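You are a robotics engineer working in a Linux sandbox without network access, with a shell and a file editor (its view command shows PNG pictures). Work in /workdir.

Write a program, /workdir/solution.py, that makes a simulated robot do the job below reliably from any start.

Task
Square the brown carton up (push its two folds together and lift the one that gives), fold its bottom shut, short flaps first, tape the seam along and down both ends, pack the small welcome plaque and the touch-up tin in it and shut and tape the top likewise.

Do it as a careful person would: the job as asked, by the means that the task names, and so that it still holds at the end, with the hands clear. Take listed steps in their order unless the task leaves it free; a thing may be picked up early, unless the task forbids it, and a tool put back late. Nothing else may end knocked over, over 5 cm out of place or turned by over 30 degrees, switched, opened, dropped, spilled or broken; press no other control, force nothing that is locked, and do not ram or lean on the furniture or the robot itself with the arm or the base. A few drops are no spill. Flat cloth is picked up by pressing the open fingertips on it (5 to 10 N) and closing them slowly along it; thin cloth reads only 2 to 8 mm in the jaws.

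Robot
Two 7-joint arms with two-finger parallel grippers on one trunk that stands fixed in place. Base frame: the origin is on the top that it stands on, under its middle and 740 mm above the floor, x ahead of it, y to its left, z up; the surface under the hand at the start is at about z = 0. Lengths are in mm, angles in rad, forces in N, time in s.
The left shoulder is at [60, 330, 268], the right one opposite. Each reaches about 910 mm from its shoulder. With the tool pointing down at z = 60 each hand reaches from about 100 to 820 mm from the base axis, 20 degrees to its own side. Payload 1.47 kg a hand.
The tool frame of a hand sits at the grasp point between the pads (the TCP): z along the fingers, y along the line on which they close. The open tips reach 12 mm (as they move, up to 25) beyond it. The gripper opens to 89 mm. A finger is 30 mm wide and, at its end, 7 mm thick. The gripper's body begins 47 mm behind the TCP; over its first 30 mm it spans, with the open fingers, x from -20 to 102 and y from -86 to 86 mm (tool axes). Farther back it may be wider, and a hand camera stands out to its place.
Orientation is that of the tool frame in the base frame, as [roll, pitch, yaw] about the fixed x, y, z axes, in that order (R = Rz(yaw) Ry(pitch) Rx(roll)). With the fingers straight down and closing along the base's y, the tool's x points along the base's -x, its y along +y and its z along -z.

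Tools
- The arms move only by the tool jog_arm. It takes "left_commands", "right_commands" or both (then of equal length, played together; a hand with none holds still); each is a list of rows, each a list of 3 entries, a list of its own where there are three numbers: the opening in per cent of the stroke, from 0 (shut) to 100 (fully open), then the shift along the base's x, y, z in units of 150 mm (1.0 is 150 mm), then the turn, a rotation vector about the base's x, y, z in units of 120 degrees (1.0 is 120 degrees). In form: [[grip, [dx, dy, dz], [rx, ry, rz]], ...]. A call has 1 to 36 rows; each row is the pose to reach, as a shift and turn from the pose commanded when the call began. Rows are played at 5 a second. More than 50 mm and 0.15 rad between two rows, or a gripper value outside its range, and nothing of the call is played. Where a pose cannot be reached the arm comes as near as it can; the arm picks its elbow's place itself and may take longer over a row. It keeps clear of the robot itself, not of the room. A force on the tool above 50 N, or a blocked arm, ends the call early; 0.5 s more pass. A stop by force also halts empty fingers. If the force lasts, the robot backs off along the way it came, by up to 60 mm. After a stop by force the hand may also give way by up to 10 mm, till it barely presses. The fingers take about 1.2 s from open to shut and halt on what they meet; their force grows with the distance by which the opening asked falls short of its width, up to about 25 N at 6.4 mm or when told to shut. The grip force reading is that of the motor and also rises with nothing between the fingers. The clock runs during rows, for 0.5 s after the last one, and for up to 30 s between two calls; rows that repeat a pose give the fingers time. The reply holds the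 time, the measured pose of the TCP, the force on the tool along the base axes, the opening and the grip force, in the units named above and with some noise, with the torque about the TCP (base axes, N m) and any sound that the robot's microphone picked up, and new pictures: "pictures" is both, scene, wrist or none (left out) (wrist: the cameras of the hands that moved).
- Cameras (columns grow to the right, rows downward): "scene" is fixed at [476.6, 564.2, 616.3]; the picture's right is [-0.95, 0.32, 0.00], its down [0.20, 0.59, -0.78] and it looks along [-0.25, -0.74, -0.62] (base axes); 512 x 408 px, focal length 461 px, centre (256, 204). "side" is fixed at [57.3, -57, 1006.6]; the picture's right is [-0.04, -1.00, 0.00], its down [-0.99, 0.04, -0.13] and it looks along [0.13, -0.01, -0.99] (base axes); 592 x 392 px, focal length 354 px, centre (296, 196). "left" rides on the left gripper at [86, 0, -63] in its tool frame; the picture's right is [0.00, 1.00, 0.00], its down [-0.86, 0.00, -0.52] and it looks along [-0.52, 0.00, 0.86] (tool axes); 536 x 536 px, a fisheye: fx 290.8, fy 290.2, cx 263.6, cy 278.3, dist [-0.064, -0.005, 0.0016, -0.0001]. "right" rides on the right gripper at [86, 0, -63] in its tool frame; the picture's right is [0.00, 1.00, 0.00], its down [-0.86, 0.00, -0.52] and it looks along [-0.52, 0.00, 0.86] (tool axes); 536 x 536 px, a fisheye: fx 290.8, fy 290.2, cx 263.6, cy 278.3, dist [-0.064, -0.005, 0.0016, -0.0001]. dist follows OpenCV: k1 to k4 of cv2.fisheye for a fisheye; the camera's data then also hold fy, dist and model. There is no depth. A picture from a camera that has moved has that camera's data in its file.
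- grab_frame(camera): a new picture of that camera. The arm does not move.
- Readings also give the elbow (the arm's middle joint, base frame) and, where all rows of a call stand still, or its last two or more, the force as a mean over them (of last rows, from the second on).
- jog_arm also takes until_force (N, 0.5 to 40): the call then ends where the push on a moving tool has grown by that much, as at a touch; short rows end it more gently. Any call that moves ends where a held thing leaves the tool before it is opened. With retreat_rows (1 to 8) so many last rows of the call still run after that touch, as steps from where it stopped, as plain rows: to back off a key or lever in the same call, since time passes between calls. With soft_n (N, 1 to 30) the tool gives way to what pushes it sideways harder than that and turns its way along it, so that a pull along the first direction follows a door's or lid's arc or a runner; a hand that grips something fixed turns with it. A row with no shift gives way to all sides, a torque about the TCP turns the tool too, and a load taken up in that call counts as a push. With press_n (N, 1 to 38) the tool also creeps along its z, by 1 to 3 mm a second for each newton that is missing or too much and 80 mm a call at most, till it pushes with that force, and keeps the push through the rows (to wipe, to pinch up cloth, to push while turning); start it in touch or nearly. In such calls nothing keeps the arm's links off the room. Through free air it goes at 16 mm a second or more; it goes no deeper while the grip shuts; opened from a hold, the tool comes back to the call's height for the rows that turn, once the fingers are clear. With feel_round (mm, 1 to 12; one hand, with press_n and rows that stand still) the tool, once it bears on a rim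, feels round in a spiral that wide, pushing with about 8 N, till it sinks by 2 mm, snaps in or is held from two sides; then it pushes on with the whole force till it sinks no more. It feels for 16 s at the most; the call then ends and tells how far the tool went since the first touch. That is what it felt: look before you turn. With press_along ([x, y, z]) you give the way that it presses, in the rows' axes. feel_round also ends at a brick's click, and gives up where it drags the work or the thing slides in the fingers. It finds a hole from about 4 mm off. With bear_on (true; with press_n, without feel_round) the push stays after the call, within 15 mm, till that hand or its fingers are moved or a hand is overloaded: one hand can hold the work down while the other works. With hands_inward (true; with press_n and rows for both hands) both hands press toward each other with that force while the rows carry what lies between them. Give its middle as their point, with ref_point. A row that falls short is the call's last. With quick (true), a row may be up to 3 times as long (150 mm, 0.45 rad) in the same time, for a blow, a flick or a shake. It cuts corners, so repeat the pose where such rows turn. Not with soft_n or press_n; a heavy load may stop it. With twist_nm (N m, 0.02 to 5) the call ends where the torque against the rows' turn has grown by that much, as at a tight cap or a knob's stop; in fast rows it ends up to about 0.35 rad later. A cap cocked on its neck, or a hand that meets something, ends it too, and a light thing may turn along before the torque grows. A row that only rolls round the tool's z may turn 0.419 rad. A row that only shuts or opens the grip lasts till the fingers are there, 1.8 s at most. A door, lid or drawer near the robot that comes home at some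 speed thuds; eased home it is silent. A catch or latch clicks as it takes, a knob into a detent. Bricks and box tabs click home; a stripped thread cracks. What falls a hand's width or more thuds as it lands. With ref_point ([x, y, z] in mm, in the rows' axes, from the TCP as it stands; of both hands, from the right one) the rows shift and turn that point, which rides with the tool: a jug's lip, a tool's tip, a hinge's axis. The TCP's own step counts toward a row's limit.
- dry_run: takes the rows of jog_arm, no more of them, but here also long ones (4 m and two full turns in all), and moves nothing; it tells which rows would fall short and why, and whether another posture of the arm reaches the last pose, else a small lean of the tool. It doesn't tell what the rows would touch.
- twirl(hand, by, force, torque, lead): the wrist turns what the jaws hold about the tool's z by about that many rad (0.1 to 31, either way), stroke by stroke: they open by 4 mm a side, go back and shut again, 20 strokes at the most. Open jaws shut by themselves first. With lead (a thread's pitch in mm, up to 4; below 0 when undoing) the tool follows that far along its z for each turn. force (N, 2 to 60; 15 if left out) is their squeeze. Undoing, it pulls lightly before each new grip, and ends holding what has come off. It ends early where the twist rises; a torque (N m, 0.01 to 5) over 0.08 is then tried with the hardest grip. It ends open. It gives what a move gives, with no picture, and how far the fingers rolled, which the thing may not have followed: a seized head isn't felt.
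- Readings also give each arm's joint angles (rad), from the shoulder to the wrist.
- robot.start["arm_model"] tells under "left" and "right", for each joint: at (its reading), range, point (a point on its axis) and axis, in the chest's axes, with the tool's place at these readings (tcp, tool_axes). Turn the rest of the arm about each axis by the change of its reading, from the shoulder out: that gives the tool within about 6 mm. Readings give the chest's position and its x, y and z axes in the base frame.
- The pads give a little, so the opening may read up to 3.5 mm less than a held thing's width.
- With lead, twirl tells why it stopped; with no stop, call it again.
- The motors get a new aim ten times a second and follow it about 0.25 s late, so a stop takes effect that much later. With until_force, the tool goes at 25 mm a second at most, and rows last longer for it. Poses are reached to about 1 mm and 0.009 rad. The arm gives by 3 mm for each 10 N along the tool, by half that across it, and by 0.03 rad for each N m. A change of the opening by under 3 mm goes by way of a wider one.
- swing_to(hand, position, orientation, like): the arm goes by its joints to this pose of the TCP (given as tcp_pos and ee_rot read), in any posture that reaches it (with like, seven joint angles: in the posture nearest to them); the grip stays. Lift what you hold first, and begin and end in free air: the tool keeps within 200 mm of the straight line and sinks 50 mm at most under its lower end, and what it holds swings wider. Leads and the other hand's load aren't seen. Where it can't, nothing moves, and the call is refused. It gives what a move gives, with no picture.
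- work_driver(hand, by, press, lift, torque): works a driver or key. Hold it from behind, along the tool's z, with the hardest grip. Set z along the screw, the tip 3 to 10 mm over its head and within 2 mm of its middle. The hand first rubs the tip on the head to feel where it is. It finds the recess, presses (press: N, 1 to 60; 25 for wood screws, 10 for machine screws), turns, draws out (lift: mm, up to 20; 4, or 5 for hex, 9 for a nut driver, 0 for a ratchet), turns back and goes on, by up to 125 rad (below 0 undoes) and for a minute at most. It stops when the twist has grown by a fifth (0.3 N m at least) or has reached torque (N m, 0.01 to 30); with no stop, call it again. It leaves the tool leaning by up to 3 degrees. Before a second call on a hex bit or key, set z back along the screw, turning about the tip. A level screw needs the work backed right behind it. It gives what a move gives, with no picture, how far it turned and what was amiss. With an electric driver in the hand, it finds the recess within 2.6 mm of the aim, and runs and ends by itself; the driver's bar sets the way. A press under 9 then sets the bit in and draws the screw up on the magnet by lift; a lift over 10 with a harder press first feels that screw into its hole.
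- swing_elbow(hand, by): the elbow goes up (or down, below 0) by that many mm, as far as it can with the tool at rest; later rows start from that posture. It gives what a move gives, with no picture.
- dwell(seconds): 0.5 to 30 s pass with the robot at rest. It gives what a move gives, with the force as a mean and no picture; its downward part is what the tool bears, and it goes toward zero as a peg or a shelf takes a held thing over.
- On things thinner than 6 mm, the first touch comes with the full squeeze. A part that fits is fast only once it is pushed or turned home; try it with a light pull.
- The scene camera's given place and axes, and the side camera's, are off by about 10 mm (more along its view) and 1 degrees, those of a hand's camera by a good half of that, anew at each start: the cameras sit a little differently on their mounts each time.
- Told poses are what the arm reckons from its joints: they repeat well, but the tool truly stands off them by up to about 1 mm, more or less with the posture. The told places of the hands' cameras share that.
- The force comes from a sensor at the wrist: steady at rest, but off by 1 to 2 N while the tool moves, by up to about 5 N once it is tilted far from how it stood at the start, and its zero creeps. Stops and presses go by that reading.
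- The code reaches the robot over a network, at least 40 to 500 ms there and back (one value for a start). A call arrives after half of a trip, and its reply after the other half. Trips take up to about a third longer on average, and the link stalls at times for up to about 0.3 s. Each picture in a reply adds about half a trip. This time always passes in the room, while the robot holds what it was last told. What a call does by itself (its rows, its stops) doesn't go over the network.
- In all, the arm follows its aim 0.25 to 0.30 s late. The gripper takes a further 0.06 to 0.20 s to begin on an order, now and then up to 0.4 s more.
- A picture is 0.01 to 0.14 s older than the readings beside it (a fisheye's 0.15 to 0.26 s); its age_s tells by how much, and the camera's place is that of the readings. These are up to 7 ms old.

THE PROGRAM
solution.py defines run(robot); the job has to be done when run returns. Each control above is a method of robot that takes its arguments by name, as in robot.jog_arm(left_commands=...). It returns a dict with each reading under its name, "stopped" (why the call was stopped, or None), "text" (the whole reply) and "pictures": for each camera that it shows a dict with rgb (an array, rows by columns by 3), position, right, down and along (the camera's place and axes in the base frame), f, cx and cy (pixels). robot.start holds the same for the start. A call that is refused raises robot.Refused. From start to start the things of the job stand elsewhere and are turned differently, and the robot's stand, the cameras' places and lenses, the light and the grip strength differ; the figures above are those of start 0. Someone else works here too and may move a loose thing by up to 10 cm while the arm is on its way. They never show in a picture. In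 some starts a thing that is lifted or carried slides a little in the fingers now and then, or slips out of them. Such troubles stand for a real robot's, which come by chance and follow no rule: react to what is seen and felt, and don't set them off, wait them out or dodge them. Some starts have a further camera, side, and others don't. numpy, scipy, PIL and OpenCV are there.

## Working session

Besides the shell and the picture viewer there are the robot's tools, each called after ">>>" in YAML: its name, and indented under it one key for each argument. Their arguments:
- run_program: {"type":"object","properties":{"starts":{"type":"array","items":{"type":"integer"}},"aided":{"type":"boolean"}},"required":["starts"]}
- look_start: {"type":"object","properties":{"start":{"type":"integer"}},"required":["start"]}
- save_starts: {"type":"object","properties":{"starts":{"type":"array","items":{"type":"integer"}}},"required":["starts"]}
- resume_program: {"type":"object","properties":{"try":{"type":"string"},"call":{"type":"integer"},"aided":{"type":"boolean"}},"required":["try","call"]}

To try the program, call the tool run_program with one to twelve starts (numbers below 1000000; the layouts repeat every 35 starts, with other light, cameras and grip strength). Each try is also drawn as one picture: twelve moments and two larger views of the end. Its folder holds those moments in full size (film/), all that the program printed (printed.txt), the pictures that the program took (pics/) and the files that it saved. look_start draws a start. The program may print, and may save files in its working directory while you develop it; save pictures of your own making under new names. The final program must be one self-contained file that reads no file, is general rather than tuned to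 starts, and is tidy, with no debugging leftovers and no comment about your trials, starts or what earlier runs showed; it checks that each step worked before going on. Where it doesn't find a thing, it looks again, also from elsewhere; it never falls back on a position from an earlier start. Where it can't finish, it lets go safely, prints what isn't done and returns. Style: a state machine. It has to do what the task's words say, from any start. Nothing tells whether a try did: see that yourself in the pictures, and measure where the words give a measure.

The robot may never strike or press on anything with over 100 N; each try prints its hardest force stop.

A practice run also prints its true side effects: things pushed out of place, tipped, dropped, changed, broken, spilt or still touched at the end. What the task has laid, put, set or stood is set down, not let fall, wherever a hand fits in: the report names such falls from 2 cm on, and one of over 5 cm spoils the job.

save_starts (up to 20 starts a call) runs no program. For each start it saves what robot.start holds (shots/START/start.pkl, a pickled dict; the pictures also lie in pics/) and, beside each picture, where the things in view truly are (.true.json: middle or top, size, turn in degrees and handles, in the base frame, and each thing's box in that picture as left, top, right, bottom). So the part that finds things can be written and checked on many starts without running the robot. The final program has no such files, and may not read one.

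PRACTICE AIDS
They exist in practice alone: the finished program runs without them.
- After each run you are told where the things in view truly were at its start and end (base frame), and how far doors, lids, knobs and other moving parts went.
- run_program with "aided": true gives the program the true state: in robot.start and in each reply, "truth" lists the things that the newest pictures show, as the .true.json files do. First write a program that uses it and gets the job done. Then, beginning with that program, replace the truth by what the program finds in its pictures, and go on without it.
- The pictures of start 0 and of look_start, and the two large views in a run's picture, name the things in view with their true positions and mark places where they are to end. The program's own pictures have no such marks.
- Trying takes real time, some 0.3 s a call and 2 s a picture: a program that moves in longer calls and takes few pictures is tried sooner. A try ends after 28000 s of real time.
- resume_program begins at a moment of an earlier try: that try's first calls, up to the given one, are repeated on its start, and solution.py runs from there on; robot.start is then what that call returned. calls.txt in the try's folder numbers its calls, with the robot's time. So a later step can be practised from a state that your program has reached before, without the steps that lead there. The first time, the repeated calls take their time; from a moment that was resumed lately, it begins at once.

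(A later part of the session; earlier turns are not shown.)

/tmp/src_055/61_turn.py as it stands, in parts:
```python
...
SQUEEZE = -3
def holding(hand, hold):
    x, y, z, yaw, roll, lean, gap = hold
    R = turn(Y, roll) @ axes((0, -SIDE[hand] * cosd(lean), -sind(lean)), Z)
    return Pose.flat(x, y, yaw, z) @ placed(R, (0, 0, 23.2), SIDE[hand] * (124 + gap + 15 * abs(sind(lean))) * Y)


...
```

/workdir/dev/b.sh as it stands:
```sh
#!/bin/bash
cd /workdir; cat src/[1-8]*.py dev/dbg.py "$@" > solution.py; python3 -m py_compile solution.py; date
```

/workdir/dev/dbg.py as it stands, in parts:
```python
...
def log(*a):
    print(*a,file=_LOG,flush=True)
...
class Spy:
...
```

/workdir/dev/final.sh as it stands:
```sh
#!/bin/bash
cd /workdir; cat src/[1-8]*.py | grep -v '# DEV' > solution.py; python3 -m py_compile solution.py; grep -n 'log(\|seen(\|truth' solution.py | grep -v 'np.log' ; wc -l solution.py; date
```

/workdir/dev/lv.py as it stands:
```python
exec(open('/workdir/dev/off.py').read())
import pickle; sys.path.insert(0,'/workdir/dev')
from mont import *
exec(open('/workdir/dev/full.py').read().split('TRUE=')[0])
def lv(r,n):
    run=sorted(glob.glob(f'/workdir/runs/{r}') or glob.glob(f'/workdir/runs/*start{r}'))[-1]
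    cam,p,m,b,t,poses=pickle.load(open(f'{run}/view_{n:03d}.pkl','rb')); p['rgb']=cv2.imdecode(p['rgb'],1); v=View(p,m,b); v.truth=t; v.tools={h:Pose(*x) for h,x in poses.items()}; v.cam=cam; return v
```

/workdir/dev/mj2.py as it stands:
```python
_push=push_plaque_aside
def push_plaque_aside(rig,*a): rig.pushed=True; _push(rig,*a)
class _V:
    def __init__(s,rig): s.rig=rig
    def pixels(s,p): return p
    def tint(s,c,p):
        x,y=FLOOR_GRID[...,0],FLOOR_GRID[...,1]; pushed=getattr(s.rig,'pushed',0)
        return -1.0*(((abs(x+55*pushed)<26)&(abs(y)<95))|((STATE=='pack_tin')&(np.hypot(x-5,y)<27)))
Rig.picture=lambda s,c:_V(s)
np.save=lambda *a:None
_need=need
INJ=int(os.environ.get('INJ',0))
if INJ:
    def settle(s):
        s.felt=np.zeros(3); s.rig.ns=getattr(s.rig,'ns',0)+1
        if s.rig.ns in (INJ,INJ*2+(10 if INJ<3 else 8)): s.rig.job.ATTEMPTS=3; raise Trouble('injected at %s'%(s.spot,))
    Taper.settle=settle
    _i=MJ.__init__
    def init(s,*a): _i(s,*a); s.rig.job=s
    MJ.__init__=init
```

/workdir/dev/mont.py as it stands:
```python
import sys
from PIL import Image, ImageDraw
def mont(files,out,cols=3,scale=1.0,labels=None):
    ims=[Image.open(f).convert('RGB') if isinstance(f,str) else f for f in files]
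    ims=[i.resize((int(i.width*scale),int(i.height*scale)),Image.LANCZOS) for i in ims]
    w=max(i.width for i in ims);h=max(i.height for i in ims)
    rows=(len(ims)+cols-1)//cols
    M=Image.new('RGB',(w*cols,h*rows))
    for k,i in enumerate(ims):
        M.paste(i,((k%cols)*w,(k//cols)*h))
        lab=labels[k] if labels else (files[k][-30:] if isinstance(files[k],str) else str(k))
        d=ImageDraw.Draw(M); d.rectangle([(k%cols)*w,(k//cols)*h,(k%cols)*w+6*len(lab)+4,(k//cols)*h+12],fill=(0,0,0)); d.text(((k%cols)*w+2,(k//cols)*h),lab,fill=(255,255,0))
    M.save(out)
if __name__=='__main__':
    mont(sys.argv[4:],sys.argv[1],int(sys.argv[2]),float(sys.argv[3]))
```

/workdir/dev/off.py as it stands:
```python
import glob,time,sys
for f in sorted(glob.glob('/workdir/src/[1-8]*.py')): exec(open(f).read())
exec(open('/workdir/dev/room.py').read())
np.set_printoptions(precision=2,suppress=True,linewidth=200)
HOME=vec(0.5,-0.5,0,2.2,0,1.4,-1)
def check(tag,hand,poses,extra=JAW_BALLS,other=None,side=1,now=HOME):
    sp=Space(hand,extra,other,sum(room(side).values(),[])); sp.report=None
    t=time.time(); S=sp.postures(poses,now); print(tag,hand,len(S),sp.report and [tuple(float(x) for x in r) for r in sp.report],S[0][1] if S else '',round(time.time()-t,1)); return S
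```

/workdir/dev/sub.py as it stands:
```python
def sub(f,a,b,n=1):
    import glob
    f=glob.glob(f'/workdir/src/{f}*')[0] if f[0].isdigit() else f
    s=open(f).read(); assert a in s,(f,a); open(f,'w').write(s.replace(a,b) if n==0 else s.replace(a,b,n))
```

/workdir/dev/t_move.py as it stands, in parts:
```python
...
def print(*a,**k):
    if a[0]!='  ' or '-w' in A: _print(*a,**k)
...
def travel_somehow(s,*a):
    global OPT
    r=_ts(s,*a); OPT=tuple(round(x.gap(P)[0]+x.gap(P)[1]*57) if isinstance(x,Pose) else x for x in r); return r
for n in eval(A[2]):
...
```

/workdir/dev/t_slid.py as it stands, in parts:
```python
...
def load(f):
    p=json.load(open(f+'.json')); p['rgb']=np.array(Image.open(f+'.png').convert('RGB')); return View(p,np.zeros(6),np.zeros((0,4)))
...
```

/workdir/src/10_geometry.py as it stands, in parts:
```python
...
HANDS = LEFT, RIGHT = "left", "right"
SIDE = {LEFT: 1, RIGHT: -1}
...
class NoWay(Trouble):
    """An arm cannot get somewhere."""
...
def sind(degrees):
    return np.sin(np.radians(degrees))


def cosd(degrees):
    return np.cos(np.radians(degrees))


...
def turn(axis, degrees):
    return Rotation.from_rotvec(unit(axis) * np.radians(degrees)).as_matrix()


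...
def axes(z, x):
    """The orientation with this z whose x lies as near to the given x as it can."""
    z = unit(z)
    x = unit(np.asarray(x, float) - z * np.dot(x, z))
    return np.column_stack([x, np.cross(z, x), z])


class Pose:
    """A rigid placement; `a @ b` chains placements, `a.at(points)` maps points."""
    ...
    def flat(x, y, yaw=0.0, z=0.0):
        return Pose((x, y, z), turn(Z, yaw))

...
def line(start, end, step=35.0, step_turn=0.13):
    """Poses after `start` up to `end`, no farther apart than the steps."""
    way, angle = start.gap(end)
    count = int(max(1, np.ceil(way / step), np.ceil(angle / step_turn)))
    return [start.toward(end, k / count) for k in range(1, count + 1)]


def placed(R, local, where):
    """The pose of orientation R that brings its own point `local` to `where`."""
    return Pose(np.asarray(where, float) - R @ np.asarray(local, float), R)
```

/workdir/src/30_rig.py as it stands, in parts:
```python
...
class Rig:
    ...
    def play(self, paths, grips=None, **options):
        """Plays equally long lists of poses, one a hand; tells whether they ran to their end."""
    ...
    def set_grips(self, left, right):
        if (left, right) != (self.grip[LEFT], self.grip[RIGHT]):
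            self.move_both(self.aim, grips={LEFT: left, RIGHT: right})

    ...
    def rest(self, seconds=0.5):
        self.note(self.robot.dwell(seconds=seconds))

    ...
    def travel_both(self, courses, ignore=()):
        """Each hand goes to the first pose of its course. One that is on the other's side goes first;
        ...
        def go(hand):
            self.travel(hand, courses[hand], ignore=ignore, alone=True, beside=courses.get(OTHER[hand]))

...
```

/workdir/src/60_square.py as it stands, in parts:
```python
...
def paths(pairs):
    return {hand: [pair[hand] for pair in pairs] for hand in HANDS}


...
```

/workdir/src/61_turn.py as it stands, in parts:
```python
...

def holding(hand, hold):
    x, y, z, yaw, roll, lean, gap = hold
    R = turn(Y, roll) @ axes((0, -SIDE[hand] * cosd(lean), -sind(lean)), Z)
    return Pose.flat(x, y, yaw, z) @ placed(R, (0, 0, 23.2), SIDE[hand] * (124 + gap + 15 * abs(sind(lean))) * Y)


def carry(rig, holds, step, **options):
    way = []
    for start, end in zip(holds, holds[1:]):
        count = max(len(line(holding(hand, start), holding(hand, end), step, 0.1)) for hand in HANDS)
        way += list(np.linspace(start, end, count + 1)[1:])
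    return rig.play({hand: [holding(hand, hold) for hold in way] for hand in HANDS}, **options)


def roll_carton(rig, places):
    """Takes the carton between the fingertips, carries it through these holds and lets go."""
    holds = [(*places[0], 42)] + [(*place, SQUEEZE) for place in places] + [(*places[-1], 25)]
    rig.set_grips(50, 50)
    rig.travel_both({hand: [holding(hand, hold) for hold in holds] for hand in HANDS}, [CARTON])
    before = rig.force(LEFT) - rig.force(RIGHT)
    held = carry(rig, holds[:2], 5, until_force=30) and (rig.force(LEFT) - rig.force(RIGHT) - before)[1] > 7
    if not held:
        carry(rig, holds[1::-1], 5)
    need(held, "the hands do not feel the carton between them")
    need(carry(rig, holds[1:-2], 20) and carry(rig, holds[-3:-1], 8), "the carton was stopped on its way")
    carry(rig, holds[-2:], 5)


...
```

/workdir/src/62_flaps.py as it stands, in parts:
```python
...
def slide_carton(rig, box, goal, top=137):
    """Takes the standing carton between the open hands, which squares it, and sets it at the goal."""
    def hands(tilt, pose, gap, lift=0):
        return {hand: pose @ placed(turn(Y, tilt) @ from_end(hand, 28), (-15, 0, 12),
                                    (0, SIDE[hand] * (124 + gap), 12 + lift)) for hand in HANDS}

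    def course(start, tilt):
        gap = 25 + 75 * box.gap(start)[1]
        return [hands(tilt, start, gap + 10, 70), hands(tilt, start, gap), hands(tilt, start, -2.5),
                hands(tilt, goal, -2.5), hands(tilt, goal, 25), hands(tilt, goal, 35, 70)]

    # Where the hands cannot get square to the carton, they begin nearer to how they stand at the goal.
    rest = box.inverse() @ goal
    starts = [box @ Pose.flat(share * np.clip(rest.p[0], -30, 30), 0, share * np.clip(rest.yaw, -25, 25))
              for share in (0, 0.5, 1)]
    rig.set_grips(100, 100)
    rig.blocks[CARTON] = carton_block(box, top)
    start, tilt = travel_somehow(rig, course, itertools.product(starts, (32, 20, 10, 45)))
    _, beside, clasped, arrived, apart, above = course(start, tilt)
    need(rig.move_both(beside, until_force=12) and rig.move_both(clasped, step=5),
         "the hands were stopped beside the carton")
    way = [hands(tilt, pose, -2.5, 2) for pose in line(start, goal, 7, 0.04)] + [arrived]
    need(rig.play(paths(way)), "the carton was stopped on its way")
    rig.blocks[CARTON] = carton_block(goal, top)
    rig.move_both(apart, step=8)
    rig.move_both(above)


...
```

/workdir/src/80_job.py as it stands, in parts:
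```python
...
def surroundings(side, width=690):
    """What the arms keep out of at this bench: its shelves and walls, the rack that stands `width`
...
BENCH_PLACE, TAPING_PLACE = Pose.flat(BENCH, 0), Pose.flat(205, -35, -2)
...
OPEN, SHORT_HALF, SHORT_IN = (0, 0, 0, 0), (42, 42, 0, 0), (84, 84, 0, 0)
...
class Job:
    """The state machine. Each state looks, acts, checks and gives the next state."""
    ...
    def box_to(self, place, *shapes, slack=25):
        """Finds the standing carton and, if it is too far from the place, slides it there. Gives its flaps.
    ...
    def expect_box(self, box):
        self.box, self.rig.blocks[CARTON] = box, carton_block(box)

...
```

```bash
cd /workdir; export OMP_NUM_THREADS=1; grep -h -A12 "STATE stand_bottom_up" runs/0[5-7]*/log.txt | grep "SEE box" | sed 's/match.*//' | sort | uniq -c | sort -k4 | awk '{$1="";printf "%s;",$0}' | sed 's/SEE box//g'; cat > /tmp/e.py <<'E'
exec(open('dev/sub.py').read())
sub('61','''def holding(hand, hold):
    x, y, z, yaw, roll, lean, gap = hold
    R = turn(Y, roll) @ axes((0, -SIDE[hand] * cosd(lean), -sind(lean)), Z)
    return Pose.flat(x, y, yaw, z) @ placed(R, (0, 0, 23.2), SIDE[hand] * (124 + gap + 15 * abs(sind(lean))) * Y)
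''','''def holding(hold):
    x, y, z, yaw, roll, lean, gap = hold
    return {hand: Pose.flat(x, y, yaw, z) @ placed(turn(Y, roll) @ axes((0, -side * cosd(lean), -sind(lean)), Z),
                                                   (0, 0, 23.2), side * (124 + gap + 15 * abs(sind(lean))) * Y)
            for hand, side in SIDE.items()}
''')
sub('61','line(holding(hand, start), holding(hand, end), step, 0.1)','line(holding(start)[hand], holding(end)[hand], step, 0.1)')
sub('61','rig.play({hand: [holding(hand, hold) for hold in way] for hand in HANDS}, **options)','rig.play(paths([holding(hold) for hold in way]), **options)')
sub('61','''    """Takes the carton between the fingertips, carries it through these holds and lets go."""
    holds = [(*places[0], 42)] + [(*place, SQUEEZE) for place in places] + [(*places[-1], 25)]
    rig.set_grips(50, 50)
    rig.travel_both({hand: [holding(hand, hold) for hold in holds] for hand in HANDS}, [CARTON])
''','''    """Takes the carton between the fingertips, farther ahead if it is too near for that,
    carries it through these holds and lets go."""
    def taken(ahead):
        moved = [(*(turn(Z, yaw) @ turn(Y, roll - places[0][4]) @ X * ahead + point), yaw, roll, lean)
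                 for *point, yaw, roll, lean in places]
        return [(*moved[0], 42)] + [(*place, SQUEEZE) for place in moved] + [(*moved[-1], 25)]

    rig.set_grips(50, 50)
    holds = travel_somehow(rig, lambda *holds: [holding(hold) for hold in holds], map(taken, (0, 15, 30)))
''')
s=open('dev/t_move.py').read().replace("OPT=tuple(","OPT=round(r[0][0]-P.p[0]) if len(r)>3 else tuple("); open('dev/t_move.py','w').write(s)
E
python3 /tmp/e.py; echo; python3 dev/t_move.py tube "range(50)" | grep -v " 0 ok "; python3 dev/t_move.py flip "range(4)"
```

```text
  [211. -7. -0. 70.];  [211. -8. 0. 70.];  [211. -8. -1. 71.];  [211. -13. 1. 69.];  [212. -7. 1. 70.];  [212. -8. 1. 71.];  [212. -8. 2. 71.];  [212. -9. 2. 70.];  [212. -9. -0. 71.];  [212. -12. 3. 71.];  [213. -5. -0. 70.];  [213. -5. -0. 71.];  [213. -6. -0. 71.];  [213. -7. 1. 70.];  [213. -7. 1. 71.];  [213. -7. -0. 70.];  [213. -7. -1. 71.];  [213. -8. 1. 70.];  [213. -9. 0. 71.];  [213. -9. 1. 70.];  [213. -9. 1. 71.];  [213. 10. -1. 109.];  [213. -10. 1. 70.];  [213. -10. 2. 71.];  [213. -11. 1. 70.];  [214. 7. -2. 110.];  [214. 8. -2. 110.];  [214. -5. 1. 71.];  [214. -7. 0. 69.];  [214. -7. 0. 71.];  [214. -7. 1. 70.];  [214. -8. 0. 71.];  [214. -8. 1. 71.];  [214. -8. 2. 71.];  [214. 13. -3. 110.];  [214. -10. 1. 69.];  [214. -10. 1. 70.];  [214. -10. 1. 71.];  [214. -11. 1. 70.];  [214. -12. 3. 71.];  [215. 8. -1. 110.];  [215. 8. -2. 110.];  [215. -7. 1. 70.];  [215. -7. 2. 70.];  [215. -8. 1. 71.];  [215. -9. 1. 70.];  [215. -9. 1. 71.];  [215. 12. -2. 110.];  [215. -11. 1. 70.];  [215. -12. 4. 70.];  [216. -8. 1. 70.];  [216. -8. 2. 71.];  [216. -9. 1. 70.];  [216. -9. 2. 71.];  [216. -11. 3. 71.];  [217. -8. 1. 70.];  [218. -8. 5. 71.];  [218. -10. 2. 71.];
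0 L 16 [219. -13.  89.] -9 30 ok 3s
1 L 1 [213.  29.  89.] -7 15 ok 2s
2 L 2 [200. -17.  89.] 6 15 ok 4s
3 L 3 [191. -21.  89.] 6 30 ok 4s
7 L 27 [218.  31.  89.] 6 15 ok 3s
11 L 11 [193.  -3.  89.] 2 15 ok 2s
12 L 12 [200.  28.  89.] -6 30 ok 3s
16 L 16 [215.  -2.  89.] -8 15 ok 2s
20 L 20 [201.  -6.  89.] -8 30 ok 2s
22 L 22 [205. -24.  89.] -8 None FAIL the hands find no way to the carton 2s
25 L 25 [195. -38.  89.] -6 30 ok 4s
26 L 26 [212. -22.  89.] -9 30 ok 3s
27 L 27 [222. -10.  89.] -8 15 ok 3s
30 L 30 [199.  -8.  89.] -8 30 ok 2s
32 L 32 [195.   2.  89.] -2 15 ok 2s
33 L 33 [209.   2.  89.] 8 30 ok 3s
34 L 34 [187.  23.  89.] -5 30 ok 4s
35 L 27 [204.   0.  89.] 9 30 ok 4s
36 L 1 [196. -10.  89.] 8 30 ok 4s
37 L 2 [222.   8.  89.] -9 15 ok 2s
39 L 4 [212.  -0.  89.] -7 15 ok 2s
40 L 5 [223.  11.  89.] 9 15 ok 2s
43 L 8 [220. -35.  89.] -10 30 ok 3s
44 L 9 [193. -20.  89.] -2 15 ok 2s
0 L 16 [248.  -5. 137.] -3 0 ok 2s
1 L 1 [245.  10. 137.] -2 0 ok 2s
2 L 2 [240.  -4. 137.] 2 0 ok 3s
3 L 3 [236.  -6. 137.] 2 0 ok 2s
```

```bash
cd /workdir; cat > /tmp/x.py <<'E'
_ts=travel_somehow; N=[0]
def travel_somehow(rig,course,options):
    options=list(options); N[0]+=1; k=len(options)
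    if N[0]==1: raise NoWay('forced')
    if N[0]==2: options=options[3:]+options
    if k==3: options=options[2:]
    if k==12 and N[1:]: options=options[8:]; N.pop()
    r=_ts(rig,course,options); log('OPTION',k,r if k==4 else options.index(r)); return r
_fs=Job.fold_short
def fold_short(s):
    s.box_to(Pose.flat(275,20,-17),OPEN); N.append(1)
    _fs(s)
Job.fold_short=fold_short
E
dev/b.sh dev/full.py /tmp/x.py
```

```text
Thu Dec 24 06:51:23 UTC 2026
```

>>> resume_program:
  try: "078_start1116"
  call: 46
  aided: true

```text
start 1116: the program ran to its end; ended at 449 s after 180 calls; force stops 0; side effects: none; picture: runs/079_start1116/film.png
truly, at the start (base frame, mm): brown carton middle [180.0, -55.0, 2.0], turned -59.0 degrees; small welcome plaque middle [260.0, 265.0, 10.0], turned -72.0 degrees; brown carton inside top [141.0, -77.0, 89.0], turned -59.0 degrees; touch-up tin middle [162.0, 187.0, 23.0], turned 89.0 degrees; brown carton back top flap middle [347.0, -153.0, 12.0], turned to 0.0 degrees (shut 90.0, open 0.0); carton leaflet middle [579.0, -23.0, 133.0], turned -79.0 degrees; brown carton back wall middle [266.0, -201.0, 12.0], turned to 178.0 degrees (shut 90.0, open 0.0); brown carton front top flap middle [261.0, -7.0, 2.0], turned to 0.0 degrees (shut 90.0, open 0.0); brown carton left top flap middle [239.0, 21.0, 9.0], turned to 0.0 degrees (shut 90.0, open 0.0); brown carton left wall middle [162.0, -24.0, 9.0], turned to 2.0 degrees (shut 90.0, open 0.0); brown carton back bottom flap middle [185.0, -249.0, 12.0], turned to 0.0 degrees (shut 90.0, open 0.0); brown carton front bottom flap middle [99.0, -102.0, 2.0], turned to 0.0 degrees (shut 90.0, open 0.0); brown carton left bottom flap middle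 [84.0, -70.0, 9.0], turned to 0.0 degrees (shut 90.0, open 0.0)
truly, at the end (base frame, mm): brown carton middle [156.0, 12.0, 137.0], turned -90.0 degrees; small welcome plaque middle [560.0, 255.0, 10.0], turned 0.0 degrees; brown carton inside top [243.0, 12.0, 181.0], turned -90.0 degrees; touch-up tin middle [394.0, 213.0, 23.0], turned 134.0 degrees; brown carton left bottom flap middle [242.0, 89.0, 197.0], turned to 71.7 degrees (shut 90.0, open 0.0); brown carton right bottom flap middle [245.0, -71.0, 189.0], turned to 82.5 degrees (shut 90.0, open 0.0); brown carton front bottom flap middle [155.0, 12.0, 230.0], turned to -1.4 degrees (shut 90.0, open 0.0); brown carton back bottom flap middle [331.0, 5.0, 230.0], turned to -0.9 degrees (shut 90.0, open 0.0); brown carton right wall middle [243.0, -113.0, 137.0], turned to 87.7 degrees (shut 90.0, open 0.0); brown carton left wall middle [244.0, 130.0, 137.0], turned to 87.7 degrees (shut 90.0, open 0.0); brown carton back wall middle [330.0, 5.0, 137.0], turned to 92.3 degrees (shut 90.0, open 0.0); brown carton right top flap middle [243.0, -113.0, 47.0], turned to 1.0 degrees (shut 90.0, open 0.0); brown carton left top flap middle [244.0, 129.0, 47.0], turned to 1.4 degrees (shut 90.0, open 0.0); brown carton front top flap middle [157.0, 12.0, 43.0], turned to 0.6 degrees (shut 90.0, open 0.0); brown carton back top flap middle [330.0, 5.0, 43.0], turned to 0.6 degrees (shut 90.0, open 0.0); carton leaflet middle [560.0, -76.0, 133.0], turned -62.0 degrees
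truly, parts that move: brown carton back top flap turns from 90 (shut) to 0 (open) degrees: 0 at the start, 0 to 3.8 on the way, 0.6 at the end; brown carton back wall turns from 90 (shut) to 0 (open) degrees: 178 at the start, 71 to 178 on the way, 92.3 at the end; brown carton front top flap turns from 90 (shut) to 0 (open) degrees: 0 at the start, -1.2 to 0.6 on the way, 0.6 at the end; brown carton left top flap turns from 90 (shut) to 0 (open) degrees: 0 at the start, 0 to 5.1 on the way, 1.4 at the end; brown carton left wall turns from 90 (shut) to 0 (open) degrees: 2 at the start, 2 to 109 on the way, 87.7 at the end; brown carton back bottom flap turns from 90 (shut) to 0 (open) degrees: 0 at the start, -1 to 0 on the way, -0.9 at the end; brown carton front bottom flap turns from 90 (shut) to 0 (open) degrees: 0 at the start, -1.5 to 0.1 on the way, -1.4 at the end; brown carton left bottom flap turns from 90 (shut) to 0 (open) degrees: 0 at the start, 0 to 137.6 on the way, 71.7 at the end
The carton is packed and taped.
```

```bash
cd /workdir; grep "STATE\|OPTION\|TROUBLE\|SEE\|!!\|Error" runs/079_start1116/log.txt | sed 's/##.*//; s/W=.*K\[/K[/' | cut -c1-190; tail -3 runs/079_start1116/log.txt | cut -c1-200
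```

```text
STATE survey
SEE carton [ 125. -117.   52.] match 0.99/678 6 err [0.2 1.1] -0.3
SEE tape gun [  40. -505.   -3.] match 0.97/107 6 err [-1.1  2.7] -0.5
SEE plaque NONE 6 true [560. 255.   0.]
SEE tin [394. 213.  -0.] match 0.98/83 6 err [-0.3  0.1] 0.0
SEE carton [ 125. -117.   52.] match 0.98/826 8 err [0.2 1.1] -0.3
SEE tape gun [  40. -506.   -3.] match 0.96/167 8 err [-0.9  1.8] -0.1
SEE plaque NONE 8 true [560. 255.   0.]
SEE tin [394. 213.  -0.] match 0.98/107 8 err [-0.1 -0.1] 0.0
SEE carton [ 125. -117.   52.] match 0.98/1093 10 err [0.1 0.9] -0.3
SEE tape gun [  40. -507.   -3.] match 0.96/238 10 err [-0.7  1.2] 0.1
SEE plaque [562. 256.   0.] match 0.65/247 10 err [1.8 0.6] 0.2
SEE tin [394. 213.  -0.] match 0.97/143 10 err [-0.  -0.3] 0.0
SEE carton [ 125. -117.   52.] match 0.98/1092 10 err [0.  0.9] -0.3
SEE tape gun [  40. -507.   -3.] match 0.96/238 10 err [-0.8  1.1] 0.1
SEE plaque [562. 255.   0.] match 0.65/247 10 err [1.9 0.4] 0.1
SEE tin [394. 213.  -0.] match 0.97/143 10 err [-0.  -0.3] 0.0
STATE clear_bench
STATE centre_carton
SEE carton [ 125. -117.   52.] match 0.98/219 2 err [-0.7  1. ] -0.1
41 jog_a 202.3 L[227,-67,37] F[0.4,-0.6,0.8] w0 K[193,-170,7] p-0 r0 y52  !! stopped in row 4 (left hand): touch 
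SEE carton [138.  -2.  44.] match 0.99/235 2 err [-0.5  0.8] -0.2
OPTION 4 (60, 10)
SEE carton [207.  19.   7.] match 0.98/272 2 err [-0.2  0.1] -0.2
OPTION 4 (0, 27)
SEE carton [218.  22.  -1.] match 0.97/273 2 err [-0.3  0. ] -0.1
STATE square_carton
STATE stand_bottom_up
SEE box [220.  -6.   1.  70.] match 0.89/294 2 err [-0.2 -1. ] 0.1
OPTION 3 0
STATE fold_short
SEE box [241.   1.   0.  -0.   2.   2.  -0.   2.] match 0.75/311 2 err [-1.5  0.8] 0.0
OPTION 12 0
SEE box [274.  22. -17.  -2.   3.   2.   1.   0.] match 0.84/326 2 err [0.7 1.2] -0.6
SEE box [274.  22. -17.  -2.   3.   2.   1.   0.] match 0.85/326 2 err [0.8 1.2] -0.6
OPTION 12 0
SEE box [270.   3. -15.   2.   3.   0.   1.   1.] match 0.85/329 2 err [0.5 1.3] -0.7
OPTION 12 0
SEE box [243.   0.   1.  -0.   2.   2.  -0.   3.] match 0.77/311 2 err [-2.   0.9] 0.2
178 jog_a 445.0 L[241,80,166] F[-0.5,-3.0,2.3] w0 R[245,-78,167] F[0.2,2.4,3.1] w0 W=88 lB=138 rB=158 K[243,12,136] p90 r0 y1  ## [0.433, -0.581, 0.487, 2.705, 0.351, 0.955, 2.25] [-0.143, -0.894, 0.9
179 jog_a 447.4 L[242,89,251] F[-0.2,-1.1,-0.1] w0 R[246,-89,251] F[0.3,0.1,0.3] w0 W=88 lB=72 rB=82 K[243,8,137] p90 r0 y-0  ## [0.485, -0.777, 0.234, 2.646, 0.433, 1.161, 2.114] [-0.084, -0.935, 0.6
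180 jog_a 448.7 L[242,90,331] F[-0.2,-0.8,0.3] w0 R[246,-90,331] F[0.3,-0.3,0.1] w0 W=88 lB=72 rB=82 K[243,8,137] p90 r0 y-0  ## [0.476, -0.775, 0.187, 2.421, 0.375, 1.377, 2.171] [-0.122, -0.908, 0.5
```

View /workdir/runs/079_start1116/film.png

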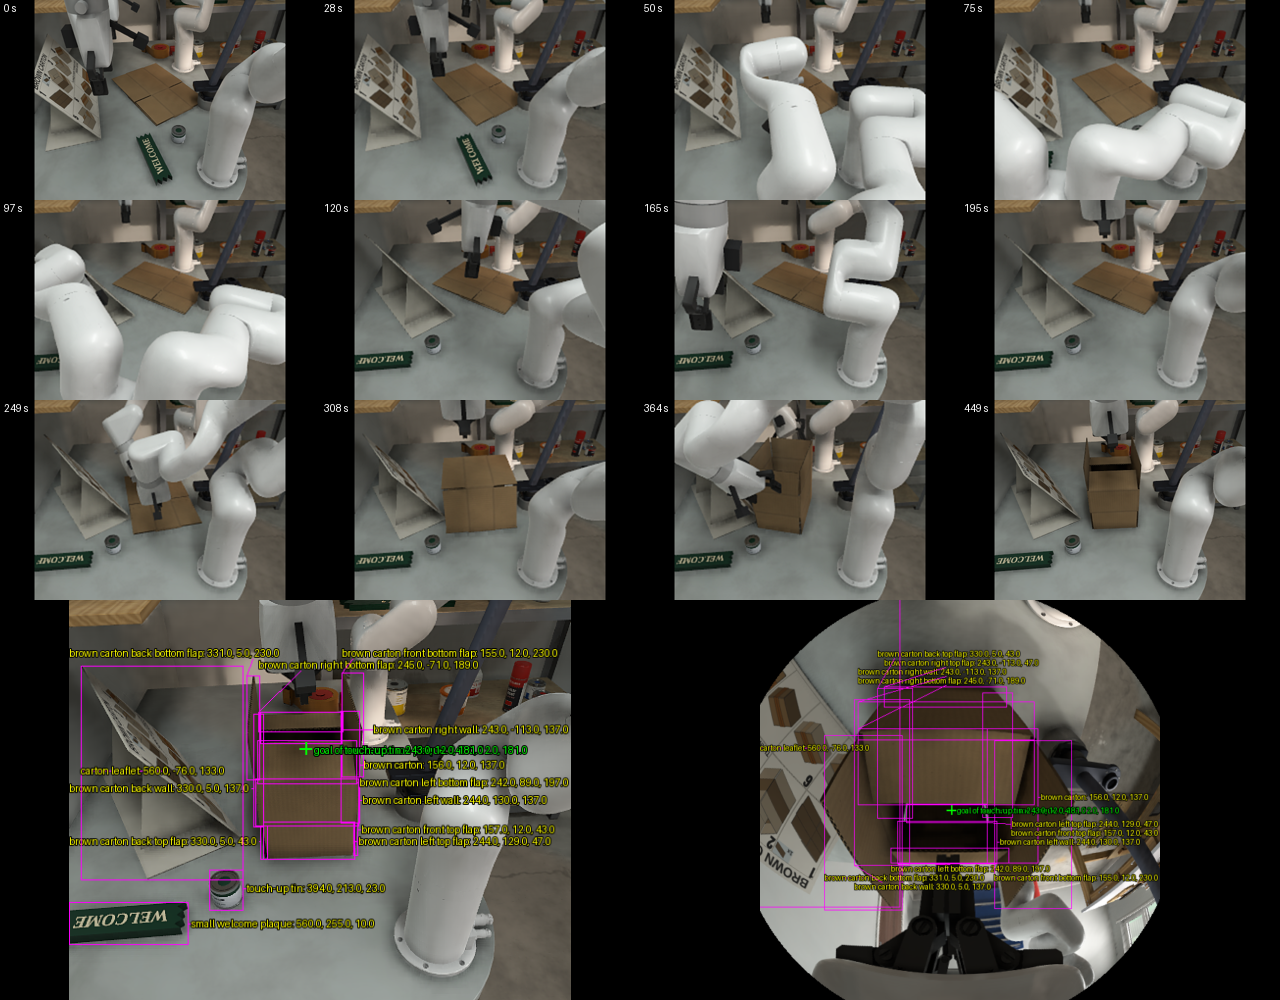

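```bash
cd /workdir; sed -n '/SEE box \[274/,/SEE box \[270/p' runs/079_start1116/log.txt | grep jog | sed 's/##.*//' | cut -c1-190; cat > /tmp/t.py <<'E'
exec(open('/workdir/dev/lv.py').read())
for f in sorted(glob.glob('runs/079_start1116/view_*.pkl')):
    t=pickle.load(open(f,'rb'))[4]
    print(f[-7:-4],[(x['centre'],x['yaw']) for x in t if x['name']=='carton leaflet'],end='; ')
print([x for x in t if x['name']=='carton leaflet'])
E
python3 /tmp/t.py
```

```text
145 jog_a 382.6 L[255,218,152] F[0.0,-0.5,0.6] w89 R[256,-161,152] F[0.4,0.3,0.4] w89 W=89  K[273,21,137] p90 r0 y-16  
146 jog_a 385.4 L[255,170,152] F[0.4,1.0,0.5] w89 R[256,-112,152] F[0.2,-1.5,0.2] w89 W=101  K[276,30,137] p90 r0 y-18  
147 jog_a 387.4 L[248,140,153] F[-0.1,-0.1,0.9] w89 R[247,-141,152] F[0.3,-1.1,1.0] w89 W=102  K[268,1,137] p90 r0 y-17  
148 jog_a 389.1 L[247,168,152] F[0.1,-0.8,0.0] w89 R[246,-168,152] F[0.4,0.4,0.4] w89 W=93  K[269,2,137] p90 r0 y-15  
149 jog_a 390.5 L[247,178,222] F[-0.1,-0.7,0.3] w89 R[247,-178,222] F[0.2,0.4,0.4] w89 W=93  K[269,2,137] p90 r0 y-15  
003 [([519.0, -70.0, 133.0], -56.0)]; 004 [([519.0, -70.0, 133.0], -56.0)]; 008 [([519.0, -70.0, 133.0], -56.0)]; 009 [([519.0, -70.0, 133.0], -56.0)]; 013 [([519.0, -70.0, 133.0], -56.0)]; 014 [([519.0, -70.0, 133.0], -56.0)]; 022 []; 023 []; 030 [([519.0, -70.0, 133.0], -56.0)]; 031 [([519.0, -70.0, 133.0], -56.0)]; 035 [([519.0, -70.0, 133.0], -56.0)]; 036 [([519.0, -70.0, 133.0], -56.0)]; 049 [([519.0, -70.0, 133.0], -56.0)]; 050 [([519.0, -70.0, 133.0], -56.0)]; 054 [([519.0, -70.0, 133.0], -56.0)]; 055 [([519.0, -70.0, 133.0], -56.0)]; 063 [([531.0, -68.0, 133.0], -58.0)]; 064 [([531.0, -68.0, 133.0], -58.0)]; 068 [([531.0, -68.0, 133.0], -58.0)]; 069 [([531.0, -68.0, 133.0], -58.0)]; 077 [([542.0, -69.0, 133.0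], -60.0)]; 078 [([542.0, -69.0, 133.0], -60.0)]; 083 [([542.0, -69.0, 133.0], -60.0)]; 084 [([542.0, -69.0, 133.0], -60.0)]; 100 [([543.0, -70.0, 133.0], -60.0)]; 101 [([543.0, -70.0, 133.0], -60.0)]; 120 [([543.0, -70.0, 133.0], -60.0)]; 121 [([543.0, -70.0, 133.0], -60.0)]; 137 [([560.0, -76.0, 133.0], -62.0)]; 138 [([560.0, -76.0, 133.0], -62.0)]; 140 [([560.0, -76.0, 133.0], -62.0)]; 141 [([560.0, -76.0, 133.0], -62.0)]; 155 [([560.0, -76.0, 133.0], -62.0)]; 156 [([560.0, -76.0, 133.0], -62.0)]; 171 [([560.0, -76.0, 133.0], -62.0)]; 172 [([560.0, -76.0, 133.0], -62.0)]; [{'name': 'carton leaflet', 'centre': [560.0, -76.0, 133.0], 'size': [420.0, 193.0, 265.0], 'yaw': -62.0, 'tilt': 0, 'foot_top_z': [0.0, 265.0]}]
```

```bash
cd /workdir; export OMP_NUM_THREADS=1; cat > /tmp/e.py <<'E'
exec(open('dev/sub.py').read())
sub('62','''    starts = [box @ Pose.flat(share * np.clip(rest.p[0], -30, 30), 0, share * np.clip(rest.yaw, -25, 25))
              for share in (0, 0.5, 1)]
''','''    starts = [box @ Pose.flat(np.clip(rest.p[0], -x, x), 0, np.clip(rest.yaw, -yaw, yaw))
              for x, yaw in ((0, 0), (0, 8), (25, 0), (0, 14), (15, 8))]
''')
E
python3 /tmp/e.py; (python3 dev/t_move.py slide "range(35)" > /tmp/f.txt 2>&1 &  python3 dev/t_move.py slide "range(35,70)" > /tmp/s.txt 2>&1; wait); cat /tmp/f.txt /tmp/s.txt| grep -v "(0, [0-9]*) ok"; grep -n "" runs/078_start1111/printed.txt; grep -B3 -A3 "stopped on its way" runs/077_start9/log.txt | cut -c1-330; grep -B2 "stopped on its way" runs/07[0-6]*/log.txt runs/06*/log.txt | cut -c1-300; grep -v "swing_to$\|jog_arm$\|dwell$\|grab_frame$" runs/078_start1111/calls.txt | head -40
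```

```text
2 L 2 [197. -32.  52.] 16 (8, 32) ok 2s
4 L 4 [306.   2.  52.] 24 None FAIL the hands find no way to the carton 10s
10 L 10 [308. -47.  52.] 16 None FAIL the hands find no way to the carton 11s
20 L 20 [200.  -6.  52.] -19 (8, 32) ok 2s
22 L 22 [214. -48.  52.] -21 (8, 32) ok 2s
25 L 25 [181. -80. 137.] -14 (8, 32) ok 3s
26 L 26 [234. -42.  52.] -22 (8, 32) ok 2s
30 L 30 [193. -11.  52.] -20 (14, 32) ok 4s
33 L 33 [226.  11. 137.] 20 (8, 32) ok 3s
35 L 27 [209.  -7. 137.] 22 (8, 45) ok 5s
36 L 1 [184. -16.  52.] 20 (8, 45) ok 3s
40 L 5 [272.  31.  52.] 22 (14, 10) ok 9s
43 L 8 [259. -73. 137.] -24 (8, 32) ok 3s
46 L 11 [300. -68.  52.] -11 (8, 20) ok 5s
54 L 19 [191.   3.  52.] -21 (14, 32) ok 4s
60 L 25 [207. -76.  52.] -22 (8, 45) ok 3s
69 L 34 [248.   4. 137.] 18 (8, 20) ok 3s
1:clear_bench (bottom): the tin has slipped out of the hand
2:pack_tin (top): the fingers do not get round the tin
3:pack_tin (top): the tin has slipped out of the hand
4:tack (top): the right arm was stopped on its way
5:The carton is packed and taped.
23 jog_a 48.7 L[238,59,30] F[-0.1,-0.1,0.3] w52 W=2  K[156,-239,7] p-0 r0 y-9  ## [0.963, 0.054, -0.117, 2.644, 0.565, 0.651, -2.426] [-0.03, 0.06, -0.02]
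24 jog_a 50.8 L[238,59,130] F[-0.2,0.0,-0.9] w52 W=2  K[156,-239,7] p-0 r0 y-9  ## [0.918, -0.241, -0.113, 2.597, 0.36, 0.955, -2.21] [-0.01, -0.05, 0.0]
25 swing 60.0 L[286,106,139] F[0.1,-0.3,0.0] w0 W=2  K[156,-239,7] p-0 r0 y-9  !! stopped (left hand): the held thing left the tool; the commanded pose is now the measured one ## [2.194, -0.093, -1.499, 2.304, 0.075, 1.306, -1.735] [0.04, 0.03, -0.03]
TROUBLE the left arm was stopped on its way
26 jog_a 61.4 L[297,102,176] F[-0.2,-0.4,-0.3] w0 W=2  K[156,-239,7] p-0 r0 y-9  ## [2.087, -0.166, -1.381, 2.213, 0.017, 1.415, -1.674] [0.06, 0.01, -0.05]
27 jog_a 66.7 L[297,102,290] F[-0.2,-0.2,-0.3] w0 W=2  K[156,-239,7] p-0 r0 y-9  ## [1.951, -0.326, -1.14, 1.974, -0.054, 1.738, -1.515] [0.03, 0.01, -0.04]
STATE clear_bench
runs/072_start1138/log.txt-195 swing 361.0 L[208,46,205] F[-0.9,0.5,16.8] w91 R[118,-543,332] F[-0.5,-0.4,0.3] w23 W=90 bB=90 fB=90 lB=90 rB=90 K[207,-35,136] p90 r0 y-2  !! heard: thud ## [-0.204, -1.089, 0.738, 2.845, 1.335, 1.548, -1.955] [-0.248, -1.077, -0.803, 2.258, -0.22, 1.838, -0.525] [0.0
runs/072_start1138/log.txt-196 swing 362.1 L[209,46,209] F[-0.1,-1.0,9.5] w91 R[155,-505,373] F[8.2,12.0,9.1] w0 W=90 bB=85 fB=86 lB=90 rB=90 K[207,-36,136] p90 r-0 y-2  !! stopped (right hand): the held thing left the tool; the commanded pose is now the measured one ## [-0.204, -1.091, 0.73, 2.836,
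runs/072_start1138/log.txt:TROUBLE the right arm was stopped on its way
--
runs/064_start1076/log.txt-62 jog_a 637.1 R[343,-487,138] F[-0.7,-0.2,-4.7] w22 W=90 bB=90 fB=90 lB=90 rB=90 K[206,-37,137] p90 r0 y-2  ## [0.52, -1.388, -1.216, 2.838, -1.281, 1.157, 0.305] [0.08, -0.42, 0.0]
runs/064_start1076/log.txt-63 swing 640.1 R[430,-571,192] F[-0.1,0.2,-0.5] w0 W=90 bB=90 fB=90 lB=90 rB=90 K[206,-37,137] p90 r-0 y-2  !! heard: thud | stopped (right hand): the held thing left the tool; the commanded pose is now the measured one ## [0.848, -1.005, -1.227, 2.44, -1.234, 1.103, 0.892
runs/064_start1076/log.txt:TROUBLE the right arm was stopped on its way
```

```bash
cd /workdir; grep -h -B6 -A14 "do not get round the tin" runs/07*/log.txt runs/06*/log.txt runs/05*/log.txt | grep "SEE tin\|!!\|TROUBLE\|^--" | sed 's/##.*//; s/W=.*y-*[0-9]* / /' | cut -c1-150 | head -40
```

```text
SEE tin [140. 148.  -0.] match 1.00/24 1 err [-0.6 -0.9] 0.0
TROUBLE the fingers do not get round the tin
SEE tin [ 87. 146.  -0.] match 1.00/24 1 err [-0.5 -0.6] 0.0
TROUBLE the left arm finds no way to [ 87. 146. 144.]
--
SEE tin [410. 275.  45.] match 1.00/24 1 err [0.3 0.3] 0.0
TROUBLE the fingers do not get round the tin
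SEE tin [408. 181.  -0.] match 1.00/24 1 err [-0.8  3. ] 0.0
--
SEE tin [190. 158.  -0.] match 1.00/24 1 err [ 0.4 -0.4] 0.0
TROUBLE the fingers do not get round the tin
SEE tin [419. 242.  -0.] match 0.91/23 1 err [168.2  45.7] 0.0
SEE tin [252. 196.  -0.] match 0.92/24 1 err [ 0.8 -0.2] 0.0
--
SEE tin [162. 167.  -0.] match 1.00/24 1 err [0.7 1.2] 0.0
39 jog_a 74.0 L[170,167,62] F[-0.1,-0.3,1.5] w76   !! stopped in row 2 (left hand): touch 
TROUBLE the fingers do not get round the tin
SEE tin [158. 235.  -0.] match 1.00/24 1 err [0.9 1. ] 0.0
SEE tin [157. 235.  -0.] match 1.00/24 1 err [0.5 1.4] 0.0
--
SEE tin [401. 212.  -0.] match 1.00/24 1 err [ 0.2 -0.1] 0.0
TROUBLE the fingers do not get round the tin
SEE tin [369. 271.  -0.] match 1.00/24 1 err [ 1.  -0.4] 0.0
```

```bash
cd /workdir; sed -n '185,190p' runs/079_start1116/calls.txt; cat > /tmp/x.py <<'E'
_ts=travel_somehow; N=[1]
def travel_somehow(rig,course,options):
    options=list(options)
    if N: options=options[12:]; N.pop()
    return _ts(rig,course,options)
def run(robot):
    job=Job(Spy(robot)); job.side=1; job.rig.blocks=surroundings(1); job.expect_box(Pose.flat(274,22,-17,137)); job.box_to(BENCH_PLACE,OPEN)
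E
dev/b.sh dev/full.py /tmp/x.py
```

```text
185 373.2 s dwell
186 373.4 s grab_frame
187 373.8 s grab_frame
188 376.1 s swing_to
189 377.3 s swing_to
190 378.9 s swing_to
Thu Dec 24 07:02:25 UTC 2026
```

>>> resume_program:
  try: "079_start1116"
  call: 187
  aided: true

```text
start 1116: the program ran to its end; ended at 426 s after 34 calls; force stops 0; side effects: none; picture: runs/080_start1116/film.png
truly, at the start (base frame, mm): brown carton middle [180.0, -55.0, 2.0], turned -59.0 degrees; small welcome plaque middle [260.0, 265.0, 10.0], turned -72.0 degrees; brown carton inside top [141.0, -77.0, 89.0], turned -59.0 degrees; touch-up tin middle [162.0, 187.0, 23.0], turned 89.0 degrees; brown carton back top flap middle [347.0, -153.0, 12.0], turned to 0.0 degrees (shut 90.0, open 0.0); carton leaflet middle [579.0, -23.0, 133.0], turned -79.0 degrees; brown carton back wall middle [266.0, -201.0, 12.0], turned to 178.0 degrees (shut 90.0, open 0.0); brown carton front top flap middle [261.0, -7.0, 2.0], turned to 0.0 degrees (shut 90.0, open 0.0); brown carton left top flap middle [239.0, 21.0, 9.0], turned to 0.0 degrees (shut 90.0, open 0.0); brown carton left wall middle [162.0, -24.0, 9.0], turned to 2.0 degrees (shut 90.0, open 0.0); brown carton back bottom flap middle [185.0, -249.0, 12.0], turned to 0.0 degrees (shut 90.0, open 0.0); brown carton front bottom flap middle [99.0, -102.0, 2.0], turned to 0.0 degrees (shut 90.0, open 0.0); brown carton left bottom flap middle [84.0, -70.0, 9.0], turned to 0.0 degrees (shut 90.0, open 0.0)
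truly, at the end (base frame, mm): brown carton middle [156.0, 0.0, 137.0], turned -88.0 degrees; small welcome plaque middle [560.0, 255.0, 10.0], turned 0.0 degrees; brown carton inside top [243.0, 2.0, 181.0], turned -88.0 degrees; touch-up tin middle [394.0, 213.0, 23.0], turned 134.0 degrees; brown carton right bottom flap middle [246.0, -122.0, 226.0], turned to -0.0 degrees (shut 90.0, open 0.0); brown carton left bottom flap middle [239.0, 122.0, 226.0], turned to 0.0 degrees (shut 90.0, open 0.0); brown carton back bottom flap middle [330.0, 0.0, 230.0], turned to 0.0 degrees (shut 90.0, open 0.0); brown carton front bottom flap middle [156.0, 0.0, 230.0], turned to 0.1 degrees (shut 90.0, open 0.0); brown carton right wall middle [246.0, -122.0, 137.0], turned to 88.3 degrees (shut 90.0, open 0.0); brown carton left wall middle [239.0, 122.0, 137.0], turned to 88.3 degrees (shut 90.0, open 0.0); brown carton back wall middle [330.0, 0.0, 137.0], turned to 91.7 degrees (shut 90.0, open 0.0); brown carton right top flap middle [246.0, -121.0, 47.0], turned to 1.0 degrees (shut 90.0, open 0.0); brown carton left top flap middle [239.0, 121.0, 47.0], turned to 1.4 degrees (shut 90.0, open 0.0); brown carton back top flap middle [329.0, 0.0, 43.0], turned to 0.9 degrees (shut 90.0, open 0.0); brown carton front top flap middle [156.0, 0.0, 43.0], turned to 0.0 degrees (shut 90.0, open 0.0); carton leaflet middle [560.0, -76.0, 133.0], turned -62.0 degrees
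truly, parts that move: brown carton back top flap turns from 90 (shut) to 0 (open) degrees: 0 at the start, 0 to 3.8 on the way, 0.9 at the end; brown carton back wall turns from 90 (shut) to 0 (open) degrees: 178 at the start, 71 to 178 on the way, 91.7 at the end; brown carton front top flap turns from 90 (shut) to 0 (open) degrees: 0 at the start, -1.2 to 0.5 on the way, 0 at the end; brown carton left top flap turns from 90 (shut) to 0 (open) degrees: 0 at the start, 0 to 5.1 on the way, 1.4 at the end; brown carton left wall turns from 90 (shut) to 0 (open) degrees: 2 at the start, 2 to 109 on the way, 88.3 at the end; brown carton back bottom flap turns from 90 (shut) to 0 (open) degrees: 0 at the start, 0 to 0 on the way, 0 at the end; brown carton front bottom flap turns from 90 (shut) to 0 (open) degrees: 0 at the start, 0 to 0.1 on the way, 0.1 at the end; brown carton left bottom flap turns from 90 (shut) to 0 (open) degrees: 0 at the start, 0 to 0 on the way, 0 at the end
```

```bash
cd /workdir; grep "jog\|SEE" runs/080_start1116/log.txt | sed 's/##.*//' | cut -c1-170; export OMP_NUM_THREADS=1; (python3 dev/mj.py 4 3 16 > /tmp/f.txt & python3 dev/mj.py 4 28 31 >/tmp/s.txt; wait); cat /tmp/f.txt /tmp/s.txt; dev/final.sh; mkdir -p backup/src_081; cp src/*.py backup/src_081; cp solution.py backup/solution_081.py
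```

```text
SEE box [276.  30. -17.  -6.  -2.  -3.  -1.  -1.] match 0.65/314 2 err [3.3 9.3] -0.5
SEE box [276.  30. -17.  -6.  -2.  -4.  -1.  -1.] match 0.67/316 2 err [3.3 9.3] -0.5
7 jog_a 386.4 L[287,216,152] F[-0.2,-0.9,-0.1] w89 R[269,-156,152] F[0.4,0.1,0.6] w89 W=89  K[273,21,137] p90 r0 y-16  
8 jog_a 389.1 L[285,170,152] F[-0.1,-0.1,0.4] w89 R[271,-110,152] F[0.7,-0.8,0.3] w89 W=102  K[273,30,137] p90 r0 y-16  
9 jog_a 391.5 L[247,140,152] F[0.3,-0.3,0.5] w89 R[247,-141,152] F[0.9,-1.0,1.3] w89 W=100  K[245,-1,137] p90 r0 y-11  
10 jog_a 393.1 L[247,168,152] F[0.2,-0.9,0.0] w89 R[246,-168,152] F[0.3,0.2,0.4] w89 W=93  K[245,0,137] p90 r0 y-8  
11 jog_a 394.5 L[246,178,222] F[0.2,-1.0,0.2] w89 R[247,-178,222] F[0.5,0.3,0.8] w89 W=93  K[245,0,137] p90 r0 y-8  
SEE box [248.   7.  -9.  -3.  -2.  -3.  -1.  -2.] match 0.70/325 2 err [3.2 6.9] -1.3
23 jog_a 411.5 L[277,172,152] F[0.4,-0.5,0.4] w89 R[222,-160,152] F[0.3,0.2,0.7] w89 W=93  K[245,0,137] p90 r0 y-8  
24 jog_a 413.4 L[274,147,152] F[1.1,6.3,0.6] w89 R[227,-134,152] F[-0.3,-7.1,0.8] w89 W=88  K[246,7,137] p90 r0 y-8  
25 jog_a 415.5 L[247,142,152] F[0.0,6.6,-0.2] w89 R[247,-142,152] F[0.5,-7.2,1.1] w89 W=88  K[243,0,137] p90 r0 y2  
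26 jog_a 417.1 L[247,168,152] F[-0.1,-0.6,0.4] w89 R[247,-168,152] F[0.1,0.4,0.3] w89 W=88  K[243,0,137] p90 r0 y2  
27 jog_a 418.5 L[247,178,222] F[0.1,-0.7,-0.5] w89 R[246,-178,222] F[0.2,0.2,0.4] w89 W=88  K[243,0,137] p90 r0 y2  
SEE box [241.   2.   1.  -1.  -8. -10.  -3.   4.] match 0.69/326 2 err [-1.3  2.1] -0.7
start 3 ended in inspect_tape top calls 344 swings 151 carried 491 edge 23 cpu 29
start 16 ended in inspect_tape top calls 436 swings 205 carried 527 edge -90 cpu 55
start 28 ended in inspect_tape top calls 345 swings 152 carried 472 edge 30 cpu 27
start 31 ended in inspect_tape top calls 346 swings 153 carried 500 edge 10 cpu 28
2101 solution.py
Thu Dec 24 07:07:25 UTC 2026
```

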